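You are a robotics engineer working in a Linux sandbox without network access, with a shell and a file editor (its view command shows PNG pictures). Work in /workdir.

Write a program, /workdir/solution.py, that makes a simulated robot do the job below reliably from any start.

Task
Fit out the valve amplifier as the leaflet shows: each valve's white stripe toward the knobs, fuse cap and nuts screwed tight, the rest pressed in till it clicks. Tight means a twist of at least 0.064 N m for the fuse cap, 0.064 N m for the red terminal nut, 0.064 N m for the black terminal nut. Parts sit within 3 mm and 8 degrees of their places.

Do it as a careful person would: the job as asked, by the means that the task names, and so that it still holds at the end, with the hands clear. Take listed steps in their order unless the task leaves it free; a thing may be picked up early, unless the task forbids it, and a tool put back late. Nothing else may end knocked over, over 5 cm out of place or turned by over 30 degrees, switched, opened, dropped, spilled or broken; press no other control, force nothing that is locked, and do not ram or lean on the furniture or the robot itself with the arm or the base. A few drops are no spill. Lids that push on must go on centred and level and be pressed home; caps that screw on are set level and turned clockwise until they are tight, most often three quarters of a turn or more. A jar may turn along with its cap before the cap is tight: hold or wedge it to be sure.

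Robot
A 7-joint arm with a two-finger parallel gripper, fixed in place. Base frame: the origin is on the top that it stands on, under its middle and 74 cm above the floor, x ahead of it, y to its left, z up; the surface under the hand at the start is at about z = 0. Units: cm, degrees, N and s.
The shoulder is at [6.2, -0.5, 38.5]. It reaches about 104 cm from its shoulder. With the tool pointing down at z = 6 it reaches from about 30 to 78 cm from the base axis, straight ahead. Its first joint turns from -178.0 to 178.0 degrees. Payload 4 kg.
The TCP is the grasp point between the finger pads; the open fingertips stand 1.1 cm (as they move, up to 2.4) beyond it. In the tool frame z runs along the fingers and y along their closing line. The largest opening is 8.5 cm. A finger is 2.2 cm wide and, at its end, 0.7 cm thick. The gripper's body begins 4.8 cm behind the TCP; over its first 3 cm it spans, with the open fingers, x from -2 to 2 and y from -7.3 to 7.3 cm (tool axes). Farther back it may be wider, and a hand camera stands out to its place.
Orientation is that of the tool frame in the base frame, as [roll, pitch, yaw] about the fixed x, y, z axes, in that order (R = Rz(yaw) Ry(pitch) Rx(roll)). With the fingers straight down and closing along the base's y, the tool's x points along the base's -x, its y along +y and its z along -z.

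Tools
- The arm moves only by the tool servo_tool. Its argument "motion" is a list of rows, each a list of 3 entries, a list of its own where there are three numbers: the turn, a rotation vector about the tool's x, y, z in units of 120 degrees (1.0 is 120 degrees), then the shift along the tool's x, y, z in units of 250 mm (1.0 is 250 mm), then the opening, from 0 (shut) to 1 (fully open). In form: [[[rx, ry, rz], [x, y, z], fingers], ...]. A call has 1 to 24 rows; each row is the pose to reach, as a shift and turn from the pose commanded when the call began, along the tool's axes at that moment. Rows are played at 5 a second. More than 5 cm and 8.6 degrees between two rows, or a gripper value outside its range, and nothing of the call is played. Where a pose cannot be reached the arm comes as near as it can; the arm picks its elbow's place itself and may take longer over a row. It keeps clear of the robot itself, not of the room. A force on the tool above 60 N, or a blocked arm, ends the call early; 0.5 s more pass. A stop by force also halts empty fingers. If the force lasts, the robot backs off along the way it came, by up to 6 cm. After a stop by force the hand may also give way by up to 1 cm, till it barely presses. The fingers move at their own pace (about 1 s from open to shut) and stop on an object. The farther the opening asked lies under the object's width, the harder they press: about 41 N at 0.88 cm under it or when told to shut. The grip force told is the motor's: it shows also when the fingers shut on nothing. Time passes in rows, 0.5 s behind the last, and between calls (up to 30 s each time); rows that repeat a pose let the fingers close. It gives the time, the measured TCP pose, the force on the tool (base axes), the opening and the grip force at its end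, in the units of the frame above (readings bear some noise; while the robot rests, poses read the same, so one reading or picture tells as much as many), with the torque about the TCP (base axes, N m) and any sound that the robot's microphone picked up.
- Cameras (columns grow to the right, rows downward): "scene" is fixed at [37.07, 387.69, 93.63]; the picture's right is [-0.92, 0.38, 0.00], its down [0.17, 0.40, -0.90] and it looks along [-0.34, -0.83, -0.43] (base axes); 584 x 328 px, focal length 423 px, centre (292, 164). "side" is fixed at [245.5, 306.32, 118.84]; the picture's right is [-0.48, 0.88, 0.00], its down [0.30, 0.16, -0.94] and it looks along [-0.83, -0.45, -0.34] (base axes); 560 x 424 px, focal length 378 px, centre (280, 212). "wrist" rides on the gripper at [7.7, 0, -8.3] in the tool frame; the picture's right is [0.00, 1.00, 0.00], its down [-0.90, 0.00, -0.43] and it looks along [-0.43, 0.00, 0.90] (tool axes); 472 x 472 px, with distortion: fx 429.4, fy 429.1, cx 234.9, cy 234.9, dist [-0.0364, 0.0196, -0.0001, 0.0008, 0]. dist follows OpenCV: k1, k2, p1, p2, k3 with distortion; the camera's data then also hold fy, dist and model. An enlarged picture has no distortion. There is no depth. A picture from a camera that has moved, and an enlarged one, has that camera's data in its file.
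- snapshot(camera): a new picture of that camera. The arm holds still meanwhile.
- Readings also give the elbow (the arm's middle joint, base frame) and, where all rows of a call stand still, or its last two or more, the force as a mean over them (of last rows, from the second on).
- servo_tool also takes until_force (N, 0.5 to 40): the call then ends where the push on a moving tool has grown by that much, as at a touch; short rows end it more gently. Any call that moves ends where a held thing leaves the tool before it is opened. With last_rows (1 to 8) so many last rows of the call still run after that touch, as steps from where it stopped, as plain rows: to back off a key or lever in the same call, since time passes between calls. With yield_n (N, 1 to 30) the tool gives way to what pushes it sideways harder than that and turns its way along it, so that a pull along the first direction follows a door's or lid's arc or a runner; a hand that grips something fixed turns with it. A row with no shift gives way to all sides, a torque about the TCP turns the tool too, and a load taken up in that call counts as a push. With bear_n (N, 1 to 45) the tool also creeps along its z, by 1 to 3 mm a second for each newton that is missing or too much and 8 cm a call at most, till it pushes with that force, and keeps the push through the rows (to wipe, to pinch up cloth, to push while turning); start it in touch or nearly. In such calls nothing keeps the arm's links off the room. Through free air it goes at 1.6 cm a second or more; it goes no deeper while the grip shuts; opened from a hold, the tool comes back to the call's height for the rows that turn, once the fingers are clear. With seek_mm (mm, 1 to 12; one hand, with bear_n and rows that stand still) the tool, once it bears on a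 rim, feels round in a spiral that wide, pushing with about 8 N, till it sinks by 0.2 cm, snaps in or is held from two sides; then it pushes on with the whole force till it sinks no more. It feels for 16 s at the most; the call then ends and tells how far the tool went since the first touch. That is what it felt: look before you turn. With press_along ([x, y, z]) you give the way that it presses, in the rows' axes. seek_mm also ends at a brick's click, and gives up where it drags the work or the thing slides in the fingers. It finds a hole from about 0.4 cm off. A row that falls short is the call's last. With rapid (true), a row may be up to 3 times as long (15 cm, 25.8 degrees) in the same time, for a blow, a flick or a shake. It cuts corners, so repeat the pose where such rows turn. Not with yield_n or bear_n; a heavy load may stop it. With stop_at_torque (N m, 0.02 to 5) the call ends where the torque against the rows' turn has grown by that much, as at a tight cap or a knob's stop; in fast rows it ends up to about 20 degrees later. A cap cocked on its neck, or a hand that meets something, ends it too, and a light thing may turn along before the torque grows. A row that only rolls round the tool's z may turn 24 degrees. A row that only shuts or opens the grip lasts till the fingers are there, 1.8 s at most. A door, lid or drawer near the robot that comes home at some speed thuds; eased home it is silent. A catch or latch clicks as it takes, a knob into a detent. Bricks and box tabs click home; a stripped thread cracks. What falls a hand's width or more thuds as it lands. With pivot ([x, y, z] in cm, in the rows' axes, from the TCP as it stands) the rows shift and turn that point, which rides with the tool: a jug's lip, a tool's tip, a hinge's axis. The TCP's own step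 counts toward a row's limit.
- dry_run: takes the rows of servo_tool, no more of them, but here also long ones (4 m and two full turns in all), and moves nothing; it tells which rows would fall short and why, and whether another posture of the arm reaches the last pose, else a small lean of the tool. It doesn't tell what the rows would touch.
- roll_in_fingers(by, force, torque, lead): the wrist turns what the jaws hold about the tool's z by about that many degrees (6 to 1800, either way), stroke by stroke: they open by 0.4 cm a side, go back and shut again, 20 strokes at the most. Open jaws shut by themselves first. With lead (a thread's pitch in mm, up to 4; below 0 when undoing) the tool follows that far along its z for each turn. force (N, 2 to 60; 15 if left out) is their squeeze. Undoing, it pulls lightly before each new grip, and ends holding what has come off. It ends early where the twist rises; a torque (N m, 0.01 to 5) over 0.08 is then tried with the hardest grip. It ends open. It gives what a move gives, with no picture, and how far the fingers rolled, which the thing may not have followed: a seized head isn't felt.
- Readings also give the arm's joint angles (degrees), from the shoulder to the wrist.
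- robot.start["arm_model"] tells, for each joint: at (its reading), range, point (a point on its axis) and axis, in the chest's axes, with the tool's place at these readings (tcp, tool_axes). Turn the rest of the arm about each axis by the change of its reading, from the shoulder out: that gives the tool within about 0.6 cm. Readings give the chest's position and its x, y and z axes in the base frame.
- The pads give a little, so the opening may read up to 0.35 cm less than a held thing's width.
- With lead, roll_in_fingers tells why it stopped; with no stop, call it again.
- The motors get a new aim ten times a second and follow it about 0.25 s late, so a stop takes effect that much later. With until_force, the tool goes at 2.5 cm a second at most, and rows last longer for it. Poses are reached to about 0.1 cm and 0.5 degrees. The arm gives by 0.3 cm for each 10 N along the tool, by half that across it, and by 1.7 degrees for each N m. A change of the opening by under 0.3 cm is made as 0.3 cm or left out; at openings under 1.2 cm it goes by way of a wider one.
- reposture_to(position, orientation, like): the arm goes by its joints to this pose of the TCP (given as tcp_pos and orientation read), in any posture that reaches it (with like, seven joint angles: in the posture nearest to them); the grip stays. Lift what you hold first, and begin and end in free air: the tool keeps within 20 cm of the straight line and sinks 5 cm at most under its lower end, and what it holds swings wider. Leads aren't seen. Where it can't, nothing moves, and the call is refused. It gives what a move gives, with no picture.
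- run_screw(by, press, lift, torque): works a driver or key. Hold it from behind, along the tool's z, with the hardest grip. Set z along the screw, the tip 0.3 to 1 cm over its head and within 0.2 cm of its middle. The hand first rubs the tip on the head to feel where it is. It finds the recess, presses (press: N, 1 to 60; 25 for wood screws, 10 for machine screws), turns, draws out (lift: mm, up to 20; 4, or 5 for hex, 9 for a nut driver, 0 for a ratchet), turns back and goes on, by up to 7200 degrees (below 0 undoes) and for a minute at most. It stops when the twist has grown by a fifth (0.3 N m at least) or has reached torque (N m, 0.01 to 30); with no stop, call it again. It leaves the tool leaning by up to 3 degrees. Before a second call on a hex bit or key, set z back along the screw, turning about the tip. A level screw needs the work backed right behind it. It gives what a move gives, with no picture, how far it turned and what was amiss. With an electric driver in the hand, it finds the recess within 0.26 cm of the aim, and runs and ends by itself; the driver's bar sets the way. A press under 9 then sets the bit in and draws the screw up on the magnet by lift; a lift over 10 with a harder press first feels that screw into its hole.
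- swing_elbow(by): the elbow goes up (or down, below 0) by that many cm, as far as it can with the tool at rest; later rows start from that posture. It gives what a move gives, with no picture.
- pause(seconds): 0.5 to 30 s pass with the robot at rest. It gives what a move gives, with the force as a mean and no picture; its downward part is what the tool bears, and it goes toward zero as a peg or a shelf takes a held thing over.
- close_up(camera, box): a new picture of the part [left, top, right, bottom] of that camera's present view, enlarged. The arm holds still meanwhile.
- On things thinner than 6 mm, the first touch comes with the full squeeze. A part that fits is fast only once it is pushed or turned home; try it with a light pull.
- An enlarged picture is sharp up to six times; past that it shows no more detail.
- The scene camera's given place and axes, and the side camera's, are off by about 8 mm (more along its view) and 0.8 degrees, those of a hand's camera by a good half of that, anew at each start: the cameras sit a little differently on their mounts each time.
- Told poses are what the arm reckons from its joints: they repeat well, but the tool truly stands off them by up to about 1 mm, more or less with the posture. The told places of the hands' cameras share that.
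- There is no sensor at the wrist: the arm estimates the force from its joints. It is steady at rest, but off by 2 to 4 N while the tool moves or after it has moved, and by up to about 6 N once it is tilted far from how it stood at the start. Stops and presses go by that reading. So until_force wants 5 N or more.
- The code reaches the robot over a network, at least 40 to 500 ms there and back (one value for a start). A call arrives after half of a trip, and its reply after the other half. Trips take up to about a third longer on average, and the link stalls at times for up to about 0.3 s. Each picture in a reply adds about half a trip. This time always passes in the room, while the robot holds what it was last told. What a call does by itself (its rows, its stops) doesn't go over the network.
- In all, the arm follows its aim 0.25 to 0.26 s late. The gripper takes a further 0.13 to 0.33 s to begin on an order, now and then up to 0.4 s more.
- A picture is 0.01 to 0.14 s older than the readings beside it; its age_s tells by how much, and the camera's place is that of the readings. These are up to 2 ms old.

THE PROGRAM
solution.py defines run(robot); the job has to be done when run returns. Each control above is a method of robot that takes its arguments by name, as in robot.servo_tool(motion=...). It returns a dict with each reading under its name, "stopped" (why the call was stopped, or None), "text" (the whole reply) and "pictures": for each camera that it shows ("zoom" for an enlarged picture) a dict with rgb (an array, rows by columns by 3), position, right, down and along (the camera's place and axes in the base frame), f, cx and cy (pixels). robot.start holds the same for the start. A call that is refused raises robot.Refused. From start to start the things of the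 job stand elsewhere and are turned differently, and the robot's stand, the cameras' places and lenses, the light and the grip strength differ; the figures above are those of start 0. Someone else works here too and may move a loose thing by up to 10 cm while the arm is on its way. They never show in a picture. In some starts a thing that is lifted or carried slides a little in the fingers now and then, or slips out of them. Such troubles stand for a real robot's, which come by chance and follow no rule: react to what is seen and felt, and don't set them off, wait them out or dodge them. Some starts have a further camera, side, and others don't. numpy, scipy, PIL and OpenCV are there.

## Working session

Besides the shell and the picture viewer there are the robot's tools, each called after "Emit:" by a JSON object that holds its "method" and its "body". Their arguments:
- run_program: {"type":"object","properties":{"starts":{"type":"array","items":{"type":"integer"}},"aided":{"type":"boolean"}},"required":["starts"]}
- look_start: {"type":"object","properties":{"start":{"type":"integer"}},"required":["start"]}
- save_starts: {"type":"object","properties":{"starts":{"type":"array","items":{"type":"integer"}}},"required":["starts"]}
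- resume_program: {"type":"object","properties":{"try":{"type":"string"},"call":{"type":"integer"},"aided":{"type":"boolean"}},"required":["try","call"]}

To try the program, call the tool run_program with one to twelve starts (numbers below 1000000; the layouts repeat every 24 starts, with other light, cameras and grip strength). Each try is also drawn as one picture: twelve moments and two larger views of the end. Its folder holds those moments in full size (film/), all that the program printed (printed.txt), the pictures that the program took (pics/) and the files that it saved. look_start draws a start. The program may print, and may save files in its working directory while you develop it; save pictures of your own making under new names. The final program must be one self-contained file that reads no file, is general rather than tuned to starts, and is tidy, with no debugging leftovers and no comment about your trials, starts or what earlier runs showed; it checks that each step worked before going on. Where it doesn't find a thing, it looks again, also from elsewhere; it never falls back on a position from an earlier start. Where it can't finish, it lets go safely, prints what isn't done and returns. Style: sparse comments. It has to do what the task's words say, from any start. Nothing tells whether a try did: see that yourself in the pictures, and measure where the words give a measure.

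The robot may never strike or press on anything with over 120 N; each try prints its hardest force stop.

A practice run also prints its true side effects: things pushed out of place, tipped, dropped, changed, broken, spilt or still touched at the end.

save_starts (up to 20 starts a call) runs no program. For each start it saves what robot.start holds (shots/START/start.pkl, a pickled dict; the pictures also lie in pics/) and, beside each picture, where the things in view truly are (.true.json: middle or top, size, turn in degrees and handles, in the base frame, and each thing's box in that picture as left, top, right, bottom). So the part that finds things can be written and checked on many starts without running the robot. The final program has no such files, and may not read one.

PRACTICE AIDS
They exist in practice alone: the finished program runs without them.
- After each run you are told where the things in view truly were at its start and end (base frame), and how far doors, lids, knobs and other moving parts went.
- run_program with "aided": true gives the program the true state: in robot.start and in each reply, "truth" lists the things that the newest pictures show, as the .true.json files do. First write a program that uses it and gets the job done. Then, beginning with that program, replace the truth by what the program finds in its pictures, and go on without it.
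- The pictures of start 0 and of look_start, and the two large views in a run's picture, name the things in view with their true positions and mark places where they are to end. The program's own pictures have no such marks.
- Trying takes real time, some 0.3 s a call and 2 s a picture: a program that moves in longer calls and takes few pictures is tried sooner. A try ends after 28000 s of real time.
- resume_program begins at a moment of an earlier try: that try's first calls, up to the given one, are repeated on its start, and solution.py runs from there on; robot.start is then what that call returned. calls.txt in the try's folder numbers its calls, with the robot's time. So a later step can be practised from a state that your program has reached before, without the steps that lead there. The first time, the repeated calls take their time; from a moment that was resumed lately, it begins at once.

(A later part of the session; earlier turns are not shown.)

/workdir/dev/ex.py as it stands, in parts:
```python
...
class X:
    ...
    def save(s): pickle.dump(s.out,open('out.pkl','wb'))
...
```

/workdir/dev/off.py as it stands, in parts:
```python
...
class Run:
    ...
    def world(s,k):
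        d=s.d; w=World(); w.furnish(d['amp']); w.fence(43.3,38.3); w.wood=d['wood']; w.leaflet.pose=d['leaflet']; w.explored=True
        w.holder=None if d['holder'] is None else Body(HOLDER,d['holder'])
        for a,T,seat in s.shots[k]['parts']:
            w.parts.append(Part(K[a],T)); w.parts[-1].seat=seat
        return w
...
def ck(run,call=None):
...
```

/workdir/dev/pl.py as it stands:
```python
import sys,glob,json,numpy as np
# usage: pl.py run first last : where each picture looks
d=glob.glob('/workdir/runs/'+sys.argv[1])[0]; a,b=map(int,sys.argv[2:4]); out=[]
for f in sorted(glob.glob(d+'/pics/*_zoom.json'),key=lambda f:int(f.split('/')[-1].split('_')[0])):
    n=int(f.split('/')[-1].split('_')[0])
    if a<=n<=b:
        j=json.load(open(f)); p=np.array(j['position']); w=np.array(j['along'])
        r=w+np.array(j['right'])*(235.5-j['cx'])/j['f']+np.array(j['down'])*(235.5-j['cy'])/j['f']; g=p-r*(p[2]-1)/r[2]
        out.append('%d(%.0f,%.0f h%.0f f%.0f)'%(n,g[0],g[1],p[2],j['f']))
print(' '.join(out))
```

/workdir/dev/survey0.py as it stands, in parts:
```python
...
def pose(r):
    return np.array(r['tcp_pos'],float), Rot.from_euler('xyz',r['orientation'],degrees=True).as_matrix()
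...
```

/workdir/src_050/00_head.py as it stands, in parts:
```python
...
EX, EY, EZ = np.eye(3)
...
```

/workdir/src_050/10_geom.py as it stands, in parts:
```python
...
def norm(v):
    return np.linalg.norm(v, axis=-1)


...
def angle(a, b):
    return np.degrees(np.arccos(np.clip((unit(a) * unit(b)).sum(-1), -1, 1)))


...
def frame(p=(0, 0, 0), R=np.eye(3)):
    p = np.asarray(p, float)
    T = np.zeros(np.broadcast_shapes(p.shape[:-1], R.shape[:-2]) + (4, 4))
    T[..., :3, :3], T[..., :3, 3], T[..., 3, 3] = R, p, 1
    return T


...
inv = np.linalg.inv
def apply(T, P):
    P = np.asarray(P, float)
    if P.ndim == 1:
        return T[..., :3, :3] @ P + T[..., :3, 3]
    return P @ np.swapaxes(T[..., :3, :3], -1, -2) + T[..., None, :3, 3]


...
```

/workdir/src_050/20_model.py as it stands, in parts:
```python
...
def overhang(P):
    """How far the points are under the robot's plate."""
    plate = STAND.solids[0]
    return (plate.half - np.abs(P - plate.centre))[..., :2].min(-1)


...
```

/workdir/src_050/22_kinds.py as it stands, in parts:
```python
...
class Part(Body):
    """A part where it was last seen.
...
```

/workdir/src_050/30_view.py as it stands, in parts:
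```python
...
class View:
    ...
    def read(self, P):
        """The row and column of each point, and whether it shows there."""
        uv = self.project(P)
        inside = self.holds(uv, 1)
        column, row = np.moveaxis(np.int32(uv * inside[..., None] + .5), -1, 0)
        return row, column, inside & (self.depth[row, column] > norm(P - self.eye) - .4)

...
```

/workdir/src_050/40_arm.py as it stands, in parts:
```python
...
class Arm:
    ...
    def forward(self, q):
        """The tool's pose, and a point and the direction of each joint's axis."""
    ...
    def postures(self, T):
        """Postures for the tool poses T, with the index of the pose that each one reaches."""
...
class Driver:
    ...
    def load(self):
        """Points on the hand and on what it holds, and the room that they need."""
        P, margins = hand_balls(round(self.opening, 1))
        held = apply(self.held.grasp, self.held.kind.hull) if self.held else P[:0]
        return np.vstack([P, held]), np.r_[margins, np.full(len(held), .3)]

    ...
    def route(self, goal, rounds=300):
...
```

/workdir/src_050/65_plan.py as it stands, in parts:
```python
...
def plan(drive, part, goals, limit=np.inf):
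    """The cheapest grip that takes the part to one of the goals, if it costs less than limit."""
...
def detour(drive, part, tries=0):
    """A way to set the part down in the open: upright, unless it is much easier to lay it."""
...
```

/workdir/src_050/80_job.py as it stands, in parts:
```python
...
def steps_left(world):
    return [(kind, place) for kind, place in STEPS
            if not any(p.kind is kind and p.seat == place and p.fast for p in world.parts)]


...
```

View /workdir/pics/t.png

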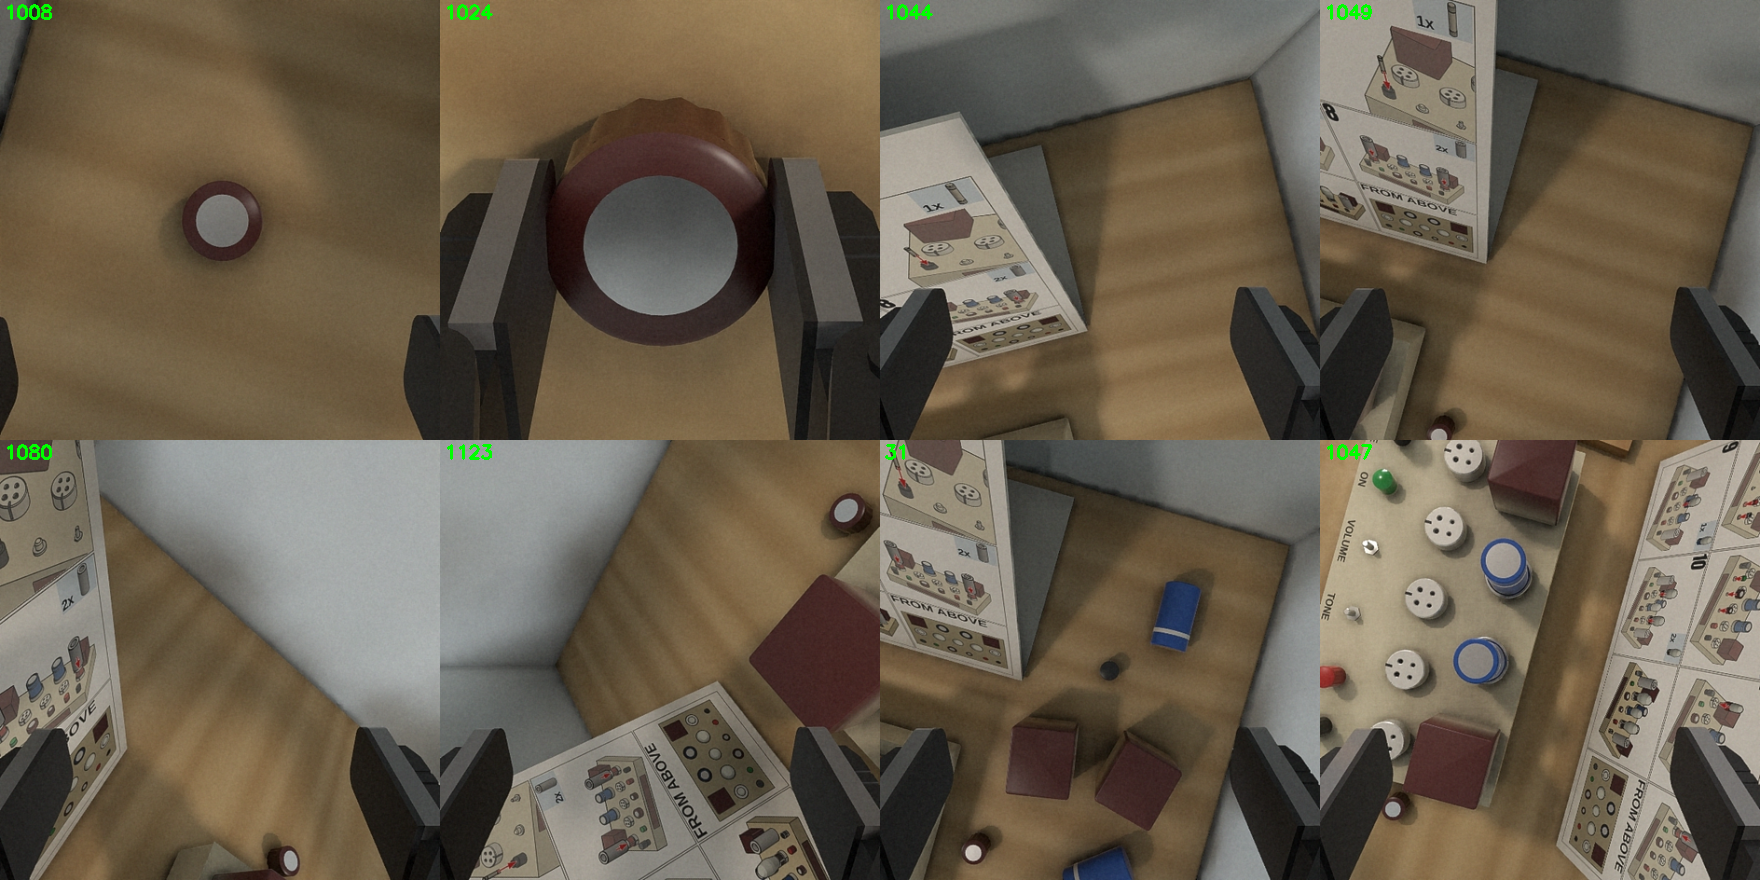

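```bash
cd /workdir; d=runs/051_start446927; python - <<'P'
import glob
d='/workdir/runs/051_start446927/'
L=[l.split() for l in open(d+'calls.txt')]
cu=[l for l in L if l[3]=='close_up']
ps=sorted(int(f.split('/')[-1].split('_')[0]) for f in glob.glob(d+'pics/*_zoom.json'))
m=dict(zip(ps,[int(l[0]) for l in cu]))
print({p:m[p] for p in (1008,1017,1024,1044,1047)})
print(' '.join(l[0]+':'+l[1]+l[3][:3] for l in L[m[1024]-1:m[1044]]))
P
ls $d/pics | grep -v zoom; ls $d; cat dev/dbg.py | head -80
```

```text
{1008: 948, 1017: 957, 1024: 964, 1044: 984, 1047: 986}
964:2168.2clo 965:2170.2ser 966:2171.9ser 967:2173.0rep 968:2176.4ser 969:2177.6rep 970:2179.5ser 971:2180.7rep 972:2182.6ser 973:2183.8rep 974:2185.5ser 975:2186.7rep 976:2188.3ser 977:2189.4rep 978:2190.5ser 979:2191.7rep 980:2193.2ser 981:2195.2ser 982:2196.7rep 983:2200.8rep 984:2201.1clo
000_scene.json
000_scene.png
000_side.json
000_side.png
000_wrist.json
000_wrist.png
calls.txt
film
film.png
pics
printed.txt
solution.py
import pickle as _pk, time as _tm, traceback as _tb
KINDS=list(dict.fromkeys(k for k,_ in STEPS))
np.set_printoptions(precision=2,suppress=True,linewidth=200)
_S=dict(shots=[],t0=_tm.time(),log=None,drive=None,calls=0,truth=[],depth=0)
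def L(*a):
    if _S['log'] is None: _S['log']=open('log.txt','w')
    print('[%d c%d p%d]'%(_tm.time()-_S['t0'],_S['calls'],len(_S['shots'])),*[round(float(x),2) if isinstance(x,(float,np.floating)) else x for x in a],file=_S['log'],flush=True)
class _R:
    def __init__(s,r): s.r=r; s.Refused=r.Refused; s.start=r.start
    def __getattr__(s,n):
        f=getattr(s.r,n)
        def g(**k):
            try: r=f(**k)
            except s.Refused as e: 
                d=_S['drive']
                if n!='reposture_to': L('REFUSED',n,str(e)[:200])
                elif np.abs(d.q-k['like']).max()<15:
                    T=d.arm.forward(np.array([k['like']]))[0][0]; D=inv(d.tool)@T
                    t=s.r.dry_run(motion=[[(rotvec(D[:3,:3])/120).tolist(),(D[:3,3]/25).tolist(),min(1,d.asked/OPEN)]])['text']
                    L('REFUSED',d.q.round(),np.round(k['like']),d.tool[:3,3].round(),np.round(k['position']),T[:3,2],t[:30].replace('\n',' '),str(e)[:200])
                raise
            _S['calls']+=1; d=_S['drive']
            if n=='close_up':
                p=dict(r['pictures']['zoom']); p['rgb']=cv2.imencode('.jpg',p['rgb'],[1,97])[1]
                _S['shots'].append(dict(pic=p,told=d.told,tool=d.tool,opening=d.opening,q=d.q,truth=r.get('truth'),held=d.held and (d.held.kind.name,d.held.grasp),parts=[(q.kind.name,q.pose,q.seat) for q in d.world.parts],call=_S['calls']))
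                _S['truth']=r.get('truth') or []
            else:
                ex=[l[:150] for l in r['text'].split('\n') if l.split(':')[0] not in('time_s','tcp_pos','orientation','contact_force','ft_torque','opening','grip_force','joint angles','elbow','chest position','chest axes') and not l.startswith(('joints allow','mean','stops so far','hardest press'))]
                hp=[l for l in r['text'].split('\n') if 'hardest' in l]
                if hp!=_S.get('hp') and hp: _S['hp']=hp; L('  HP',*[h[:120] for h in hp])
                if n=='dry_run': 'every row is in' in r['text'] or L('   dry_run',r['text'][:120].replace('\n',' '))
                elif ex or (set(k)-{'motion','position','orientation','like'} and r['stopped']): L('    ',n,{a:b for a,b in k.items() if a in('until_force','bear_n')},r['tcp_pos'],'F',r['contact_force'],'w',r['opening'],*ex)
            return r
        return g
def _tr(part):
    T=[t for t in _S['truth'] if t['name']==part.kind.name]
    if T:
        t=min(T,key=lambda t:norm(part.middle-t['centre'])); return 'err',part.middle-t['centre'],'tilt',round(part.tilt,1),t['tilt'],'yaw',round(heading(part.pose[:3,0]),1),t['yaw']
    return (part.middle,round(part.tilt,1))
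def _wrap(name,after):
    f=globals()[name]
    def g(*a,**k):
        r=f(*a,**k); after(r,*a,**k); return r
    globals()[name]=g
def _pl(p,*a,**k):
    if p: L(' plan %.1f'%p.cost,'goal',p.goal.pose[:3,3],round(p.goal.tilt),'hold',p.hold.tool[:3,3],'lean %d/%d'%(angle(p.taking.tool[:3,2],-EZ),angle(p.leaving.tool[:3,2],-EZ)),'open',p.taking.opening-p.hold.width,p.leaving.opening-p.hold.width)
_wrap('plan',_pl)
_wrap('examine',lambda r,d,g,k:L('EXAMINE',k.name,g.middle,*(('score',r.score,*_tr(r),r.keyed) if r else ['NONE'])))
_wrap('refit',lambda r,w,p,v,s,l,t:L('   refit',p.kind.name,s,'share',r,*_tr(p)))
_wrap('stripe_angle',lambda r,p,v:L('   stripe',r and np.array(r)))
_wrap('take',lambda r,d,p,pl:L(' took w',d.opening,pl.hold.width))
_wrap('sight_amplifier',lambda r,d:L('  amp shift',apply(r@inv(d.world.amp.pose),d.held.middle*[1,1,0])-d.held.middle*[1,1,0]))
_wrap('feel_in',lambda r,d,k,h,s:L('  felt in',d.tool[:3,3]-h[:3,3],'F',d.force,d.heard))
_wrap('way_out',lambda r,d,p:L(' way_out',r and (round(angle(r[0][:3,2],-EZ)),r[1].round(1))))
_wrap('look_everywhere',lambda r,d:L('SURVEY'))
_wrap('replan',lambda r,d,g:L(' replan',r and r.cost))
_wrap('free_turn',lambda r,*a:L('  free turn',np.array(r)))
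_wrap('get_to_know',lambda r,d:L('KNOWN',d.mount,d.offsets,[round((s.centre-s.extent)[k],1) for k,s in enumerate(d.world.walls.solids[:2])],[(p.kind.name,p.middle.round().tolist(),round(p.tilt),round(float(p.score),2)) for p in d.world.parts]))
def note_slip(x,best,still):
    p=_S['drive'].held; L('  inhand SLID?' if best>still+.04 else '  inhand',x*[1,15,1],best,still,len(p.imprint.points),*_tr(p))
def note_mouth(p,d,u): L('  mouth',p.kind.name,np.array(d),u)
def note_turn(d,t,s,a,h): L('   turned',t,d.tool[2,3],s and round(a),'h',h)
def note_press(d): L('   press',d.held and d.held.kind.name,d.tool[2,3],d.force[2],d.heard)
def note_push(d,p,pushed,e): L('  PUSHED',p.kind.name,pushed,d.heard,'excess',e)
def note_home(d,c,h): L('  athome',d.held.kind.name,c,d.tool[2,3]-h[2,3])
def note_fit(d,p,done):
    d.picture(p.middle,p.kind.height+6); g=Part(p.kind,d.world.amp.pose@frame((*p.seat,p.kind.home))); L('FITTED',p.kind.name,done,'dz',p.pose[2,3]-g.pose[2,3],*_tr(g))
def note_trouble(d,t): L('TROUBLE',str(t)[:200])
import os as _os,glob as _gl,io as _io,zlib as _zl
class _P(_pk.Pickler):
    def persistent_id(s,o):
        if isinstance(o,Kind): return ('K',o.name)
        if isinstance(o,_R): return ('R',)
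        if type(o) in (Part,Body,World,Clutter,Round,Block,Arm,View,Driver,Imprint) : return None
        if isinstance(o,type) and o.__name__ in globals() and globals()[o.__name__] is o: return ('T',o.__name__)
class _U(_pk.Unpickler):
    def persistent_load(s,p): return [k for k in KINDS if k.name==p[1]][0] if p[0]=='K' else _S['R'] if p[0]=='R' else globals()[p[1]]
class _Late(BaseException): pass
_adv=advance
def advance(d,kind,place,tries):
```

```bash
cd /workdir; python - <<'P'
import cv2,numpy as np
d='/workdir/runs/051_start446927/pics/'
ims=[]
for n in (1044,1091,1168,1200,1051,1053,1069,1112):
    im=cv2.imread(d+'%03d_zoom.png'%n); im=cv2.resize(np.uint8(255*(im/255)**.65),(470,470)); cv2.putText(im,str(n),(4,18),0,.6,(0,255,0),2); ims.append(im)
cv2.imwrite('/workdir/pics/t.png',np.vstack([np.hstack(ims[:4]),np.hstack(ims[4:])]))
P
python dev/pl.py 051_start474071 900 1200
```

```text
918(50,-13 h25 f590) 921(49,-13 h16 f589) 927(49,-13 h15 f1076) 936(49,-13 h13 f951) 948(34,-3 h22 f951) 949(33,1 h22 f422) 971(-1,-26 h25 f589) 973(-0,-26 h16 f590) 978(-1,-26 h14 f998) 986(-1,-26 h12 f878) 996(34,-6 h21 f878) 997(29,-5 h21 f422) 1023(17,-28 h25 f590) 1025(18,-28 h16 f588) 1032(17,-27 h14 f1020) 1041(17,-27 h13 f895) 1055(28,-12 h21 f895) 1056(25,-9 h21 f422) 1079(48,21 h25 f589) 1081(48,22 h17 f588) 1085(48,21 h11 f544) 1094(48,26 h8 f478) 1113(46,31 h19 f478) 1122(50,23 h28 f590) 1124(47,25 h20 f587) 1128(52,18 h15 f948) 1132(55,27 h15 f948) 1137(56,24 h15 f949) 1141(49,23 h20 f599) 1148(50,24 h15 f460) 1157(37,0 h24 f460) 1158(38,-1 h24 f422) 1175(27,15 h25 f589) 1177(27,16 h17 f587) 1185(26,15 h16 f556) 1194(24,16 h13 f465)
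```

View /workdir/pics/t.png

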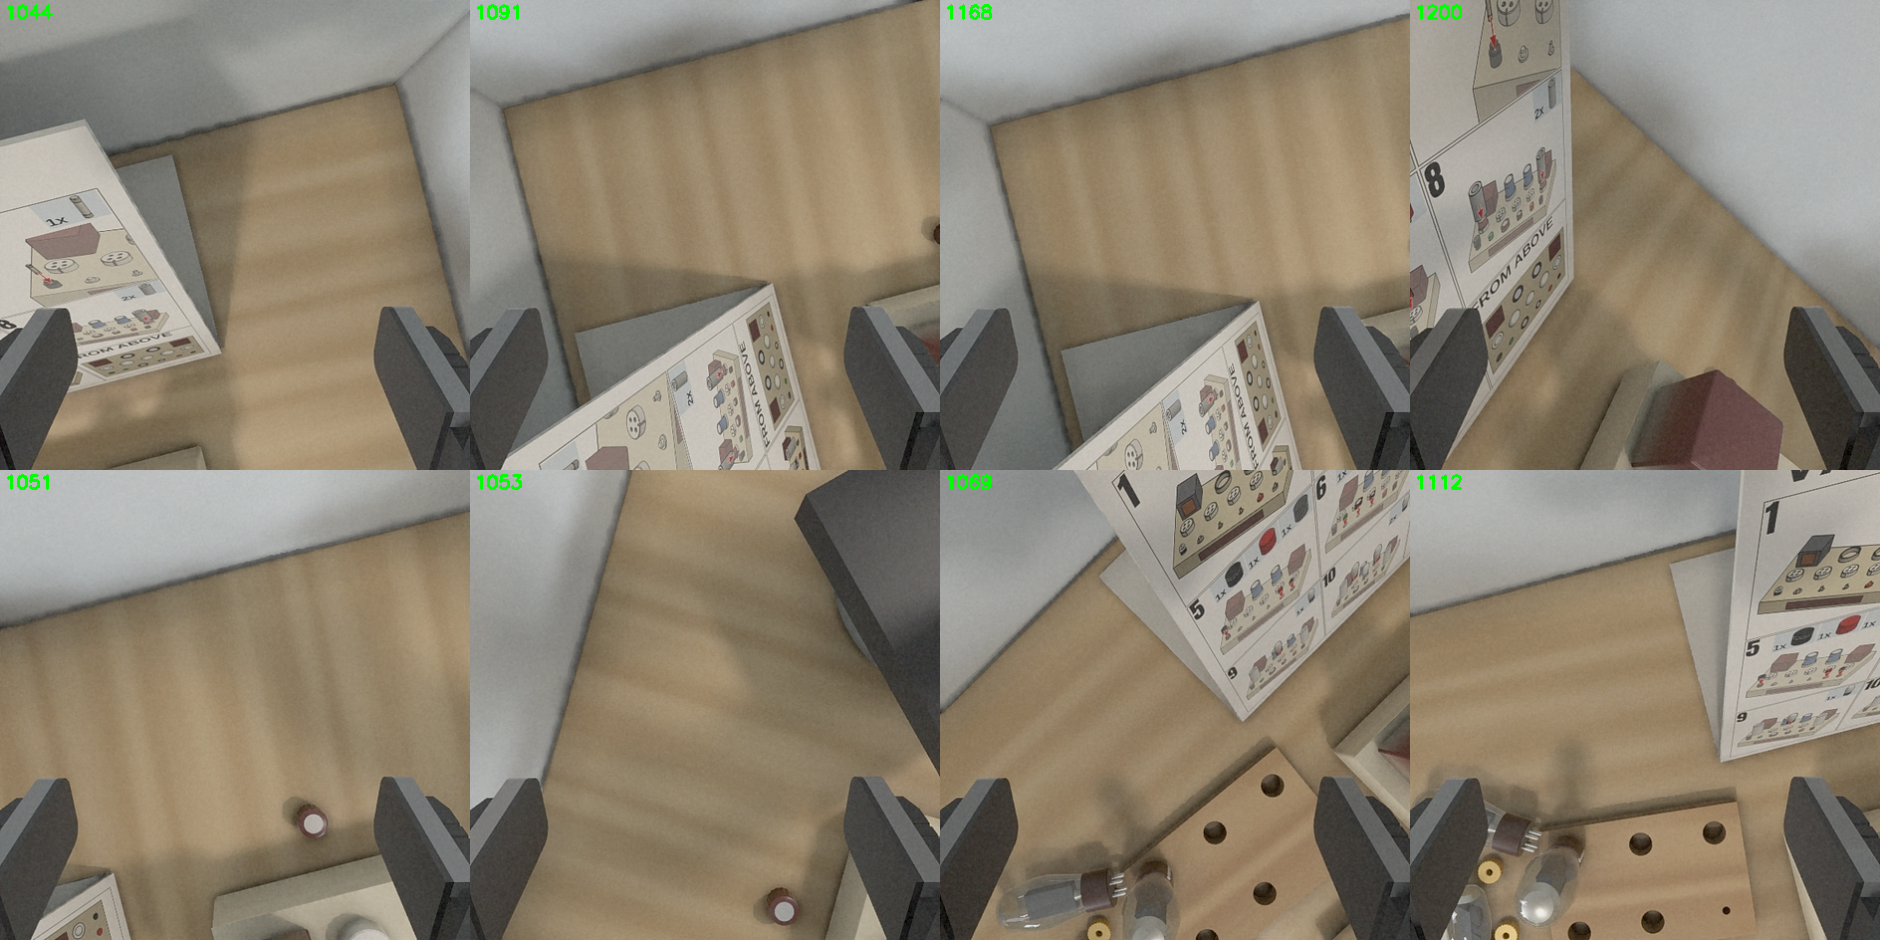

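```bash
cd /workdir; cat > dev/carries.py <<'P'
import sys,glob,json,numpy as np
# carries and slip-outs in clean runs, from the pictures and calls
alls=[]
for d in sorted(glob.glob('/workdir/runs/'+sys.argv[1])):
    L=[l.split() for l in open(d+'/calls.txt')]
    cu=[k for k,l in enumerate(L) if l[3]=='close_up']
    fs=sorted(glob.glob(d+'/pics/*_zoom.json'),key=lambda f:int(f.split('/')[-1].split('_')[0]))
    J=[json.load(open(f)) for f in fs]; out=[]; T=[]
    for i in range(1,len(cu)-1):
        between=[l[3] for l in L[cu[i-1]+1:cu[i]]]
        p,q=np.array(J[i-1]['position']),np.array(J[i]['position'])
        if len(between)>=4 and set(between)=={'servo_tool'} and q[2]<p[2]-.5 and np.hypot(*(p-q)[:2])<2 and J[i]['f']>430 and J[i-1]['f']>430 and q[2]<22:
            t=float(L[cu[i+1]][1])-float(L[cu[i]][1]); T.append(t)
            if J[i+1]['f']<430 and J[i+1]['position'][2]>31: out.append('%s@%.0fs'%(fs[i].split('/')[-1][:-10],t))
    alls+=T; print(d.split('/')[-1],'grips',len(T),'long',[round(t) for t in T if t>26],'slips',out)
print(np.percentile(alls,[25,50,75,90,97]).round())
P
python dev/carries.py '051_*'; python dev/carries.py '049_*'
```

```text
051_start161821 grips 14 long [27, 28, 44, 47, 45, 33, 30] slips []
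051_start172490 grips 19 long [41, 42, 34, 27, 39, 37, 29] slips []
051_start189366 grips 19 long [27, 44, 33, 31, 36, 37, 34, 36, 28, 32, 34, 28, 32] slips []
051_start302904 grips 22 long [27, 35, 55, 28, 32, 41, 57, 46, 46, 38, 42] slips []
051_start446927 grips 14 long [33, 39, 26, 43, 27, 36, 33] slips ['262@10s', '302@10s', '1024@33s']
051_start474071 grips 23 long [28, 35, 33, 28, 28, 33, 28] slips ['211@9s', '570@19s']
051_start572050 grips 18 long [44, 27, 36, 42, 40, 28, 40, 33, 53] slips ['1276@11s']
051_start63921 grips 20 long [28, 37, 32, 33, 31, 30, 28, 38, 35, 38] slips ['688@16s', '1188@14s']
051_start855432 grips 28 long [31, 35, 54, 34, 41, 58, 27, 35, 55, 27, 39, 39, 56, 28, 37, 28, 49, 28, 26] slips []
051_start99955 grips 17 long [41, 44, 35, 30, 32, 38, 36, 29] slips []
[18. 26. 35. 42. 53.]
049_start126493 grips 16 long [27, 36, 57, 26, 52, 46, 38, 27, 36, 33, 28, 26] slips []
049_start213233 grips 16 long [28, 36, 36, 39, 36, 27, 28, 30] slips ['273@15s']
049_start364931 grips 20 long [33, 50, 34, 27, 31, 56, 38, 26, 27] slips []
049_start39318 grips 18 long [47, 31, 31, 34, 38, 36, 30] slips []
049_start422675 grips 23 long [37, 52, 32, 36, 28, 31, 59, 30] slips ['148@14s', '255@11s', '280@12s']
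049_start490662 grips 23 long [40, 28, 34, 48, 32, 32, 49, 38, 37, 28] slips ['1235@10s']
049_start524466 grips 21 long [36, 40, 43, 37, 52, 36, 30, 40, 44, 30, 66, 39, 34, 29] slips []
049_start534258 grips 21 long [46, 31, 34, 30, 29, 36, 36, 41, 29, 27, 33, 36, 45] slips ['312@6s']
049_start611406 grips 21 long [27, 45, 27, 46, 31, 32, 28, 33, 40, 32, 30, 30] slips []
049_start697764 grips 16 long [32, 30, 46, 28, 34, 28, 36] slips []
[15. 26. 34. 41. 52.]
```

```bash
cd /workdir; export OMP_NUM_THREADS=1 OPENBLAS_NUM_THREADS=1; cat > dev/tstray.py <<'P'
exec(open('/workdir/dev/off.py').read())
# straight joint paths between grip and arrival in the logged runs
rows=[]
for d in sorted(glob.glob('/workdir/runs/047_*')):
    r=Run(d.split('/')[-1]); S=r.shots; A=inv(r.d['amp'])
    for i in range(1,len(S)-1):
        if S[i]['held'] and not S[i-1]['held'] and S[i+1]['held']:
            q=np.linspace(S[i]['q'],S[i+1]['q'],40); T=r.arm.forward(q)[0]; P=T[:,:3,3]
            dev=norm((P-np.linspace(P[0],P[-1],40))[:,:2]).max(); L=apply(A,P)
            rows.append((dev,P[:,2].max(),angle(T[:,:3,2],-EZ).max(),np.abs(q[0]-q[-1]).max(),np.sign(q[0,5])!=np.sign(q[-1,5]),overhang(P).max(),L[:,1].min(),S[i+1]['call']-S[i]['call']))
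    del r
R=np.array(rows,float); print(len(R)); print('dev zmax lean dq flip over ymin calls'); print(np.percentile(R,[3,25,50,75,90,97],axis=0).round(1))
print('flips',R[:,4].mean(),'dev>15',(R[:,0]>15).mean(),'calls>20',(R[:,7]>20).mean(), 'over plate',(R[:,5]>0).mean())
P
python dev/tstray.py; grep -h -B3 "slipped out" runs/047_*/log.txt | grep -E "took|slipped" | cut -c1-70
```

```text
279
dev zmax lean dq flip over ymin calls
[[  0.7   6.    0.3  31.6   0.  -34.8 -27.    5. ]
 [  3.5  10.6   7.9  66.4   0.  -24.7 -16.2  11. ]
 [  7.5  12.3  18.2 117.2   0.  -17.3 -12.2  18. ]
 [ 15.1  16.3  45.1 157.2   0.5 -12.1  -6.3  24. ]
 [ 27.6  17.5  69.8 234.1   1.   -8.    5.6  29. ]
 [ 34.9  24.4  79.9 286.8   1.   -4.4   6.4  36.7]]
flips 0.25089605734767023 dev>15 0.25448028673835127 calls>20 0.3942652329749104 over plate 0.0
[295 c73 p30]  took w 5.61 5.6
[318 c91 p30] TROUBLE the transformer cover slipped out
[375 c127 p41]  took w 5.61 5.6
[376 c128 p41] TROUBLE the transformer cover slipped out
[579 c262 p56]  took w 3.47 3.5
[581 c263 p56] TROUBLE the capacitor slipped out
```

```bash
cd /workdir; export OMP_NUM_THREADS=1 OPENBLAS_NUM_THREADS=1; cat dev/ed.py; ls runs/047_start9910 | head -40 | tr '\n' ' '; cat > dev/tstray2.py <<'P'
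exec(open('/workdir/dev/off.py').read())
# plans from checkpoints, saved for route tests
out=[]
for run in sys.argv[2:]:
    for f in sorted(glob.glob('/workdir/runs/047_start%s/ck*'%run)):
        d=ck('047_start'+run,int(f[-4:])); st=steps_left(d.world)
        if not st or d.held: continue
        kind,place=st[0]; c=[p for p in d.world.parts if p.kind is kind and not p.seat]
        if not c: continue
        part=max(c,key=lambda p:p.score); seat=Part(kind,d.world.amp.pose@frame((*place,kind.home))); seat.seat=place
        way=plan(d,part,[seat],20 if part.tilt<10 else 7) if (part.tilt<10 or not kind.keyed) else None
        way=way or detour(d,part)
        if not way: continue
        d.q=way.taking.postures[0]; d.tool=d.arm.forward(d.q[None])[0][0]; d.opening=way.hold.width
        part.grasp=inv(way.taking.tool)@part.pose; d.world.parts.remove(part); d.held=part
        Q=way.leaving.postures
        def stray(path):
            P=np.vstack([d.arm.forward(np.linspace(a,b,12))[0][:,:3,3] for a,b in zip([d.q]+list(path),path)])
            u=P[-1]-P[0]; t=np.clip((P-P[0])@u/(u@u+1e-6),0,1); return norm(P-P[0]-t[:,None]*u).max()
        S=np.array([stray([g]) for g in Q]); res=[]
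        for order in (np.arange(len(Q)),np.argsort(np.arange(len(Q))/len(Q)*4+S/4)):
            for k in order[:6]:
                if path:=d.route(Q[k]): res+=[stray(path),sum(np.abs(a-b).max() for a,b in zip([d.q]+path,path)),k/len(Q)]; break
            else: res+=[np.nan]*3
        out.append(res+[S.min(),len(Q)])
np.save(sys.argv[1],np.array(out))
P
(timeout 560 python dev/tstray2.py /tmp/sa.npy 9910 124065 &  timeout 560 python dev/tstray2.py /tmp/sb.npy 267362 870525; wait); python - <<'P'
import numpy as np
np.set_printoptions(precision=1,suppress=True)
R=np.vstack([np.load('/tmp/sa.npy'),np.load('/tmp/sb.npy')]); print(len(R)); print(np.nanpercentile(R,[25,50,75,90,97],axis=0)); print((R[:,[0,3,6]]>15).mean(0)*100, np.isnan(R).sum(0))
P
```

```text
def sub(f,a,b):
    f='/workdir/'+(f if '/' in f else 'src/'+f); s=open(f).read(); assert s.count(a)==1,(f,s.count(a),a[:60]); open(f,'w').write(s.replace(a,b))
def fn(f,start,end,new):
    f='/workdir/'+(f if '/' in f else 'src/'+f); s=open(f).read(); assert s.count(start)==1,(f,s.count(start),start); i=s.index(start); j=s.index(end,i+len(start)) if end else len(s); open(f,'w').write(s[:i]+new+s[j:])
calls.txt ck0056 ck0098 ck0159 ck0198 ck0256 ck0299 ck0354 ck0395 ck0427 ck0539 ck0688 ck0837 ck0882 ck0946 ck1004 ck1065 ck1141 ck1181 ck1212 ck1257 ck1320 ck1383 ck1432 ck1470 ck1515 ck1571 ck1611 ck1665 ck1703 ck1744 ck1783 data.pkl film film.png log.txt pics printed.txt solution.py 110
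[[  3.5  67.2   0.    3.5  67.2   0.    1.1  12. ]
 [  5.9 133.3   0.    5.4 128.5   0.    3.5  14. ]
 [ 11.9 169.5   0.   10.1 171.    0.    6.1  16. ]
 [ 23.2 212.2   0.   18.2 209.9   0.1  14.5  16. ]
 [ 38.7 283.7   0.   28.5 282.4   0.2  26.4  17. ]]
[22.7 14.5 10. ] [0 0 0 0 0 0 0 0]
```

```bash
cd /workdir; cat > dev/slips.py <<'P'
import glob,json,numpy as np,cv2
ims=[]
for d in sorted(glob.glob('/workdir/runs/05[01]_*')):
    fs=sorted(glob.glob(d+'/pics/*_zoom.json'),key=lambda f:int(f.split('/')[-1].split('_')[0])); J=[json.load(open(f)) for f in fs]
    first=next(i for i,j in enumerate(J) if j['f']>430)
    ev=[i for i in range(first+1,len(J)) if J[i]['f']<430 and J[i]['position'][2]>32 and J[i-1]['f']>430]
    print(d.split('start')[1],[(fs[i-1].split('/')[-1][:-10],round(J[i-1]['f']),round(J[i-1]['position'][2])) for i in ev])
    for i in ev:
        if not 585<J[i-1]['f']<594:
            pair=[cv2.resize(cv2.imread(fs[k][:-4]+'png'),(230,230)) for k in (i-1,i)]
            im=np.hstack(pair); cv2.putText(im,d.split('start')[1]+' '+fs[i-1].split('/')[-1][:-10],(4,16),0,.5,(0,255,0),2); ims.append(im)
while len(ims)%3: ims.append(0*ims[0])
cv2.imwrite('/workdir/pics/t.png',np.vstack([np.hstack(ims[i:i+3]) for i in range(0,len(ims),3)]))
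P
python dev/slips.py; md5sum solution.py runs/051_start474071/solution.py; diff -r src src_050 && echo same
```

```text
697764 []
161821 [('156', 589, 19)]
172490 [('1049', 590, 23)]
189366 [('143', 589, 18), ('1391', 444, 33)]
302904 [('1627', 452, 33)]
446927 [('262', 525, 13), ('282', 589, 18), ('302', 527, 13), ('1024', 880, 12), ('1087', 589, 16), ('1163', 588, 14)]
474071 [('211', 550, 8), ('570', 923, 9), ('1375', 430, 33)]
572050 [('1276', 460, 6)]
63921 [('688', 879, 8), ('1188', 487, 6), ('1609', 590, 21)]
855432 [('1724', 464, 33)]
99955 []
bb2a37d070a4d0f229da129dcd2e8412  solution.py
bb2a37d070a4d0f229da129dcd2e8412  runs/051_start474071/solution.py
same
```

View /workdir/pics/t.png

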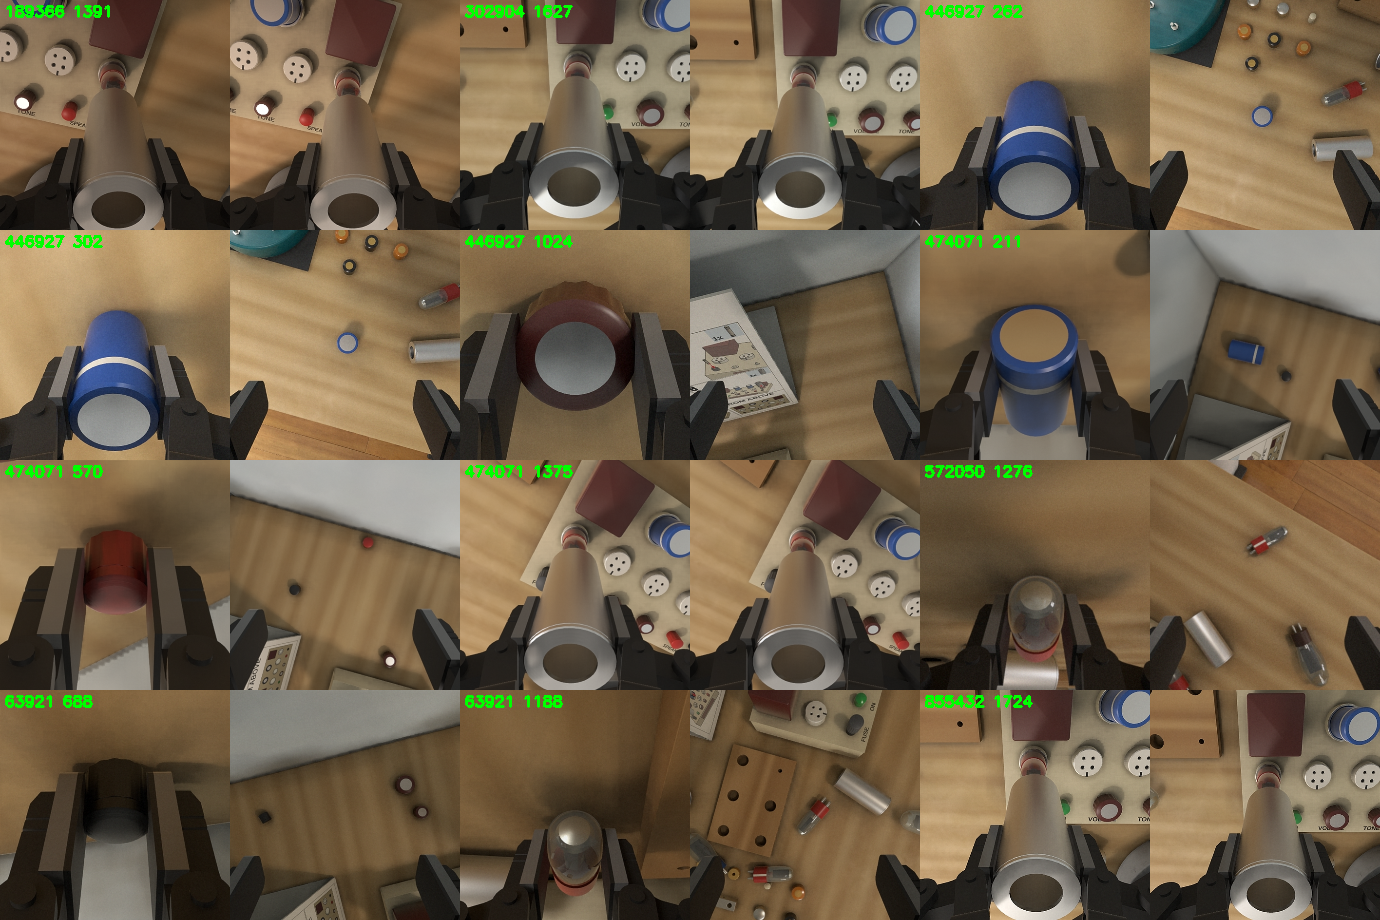

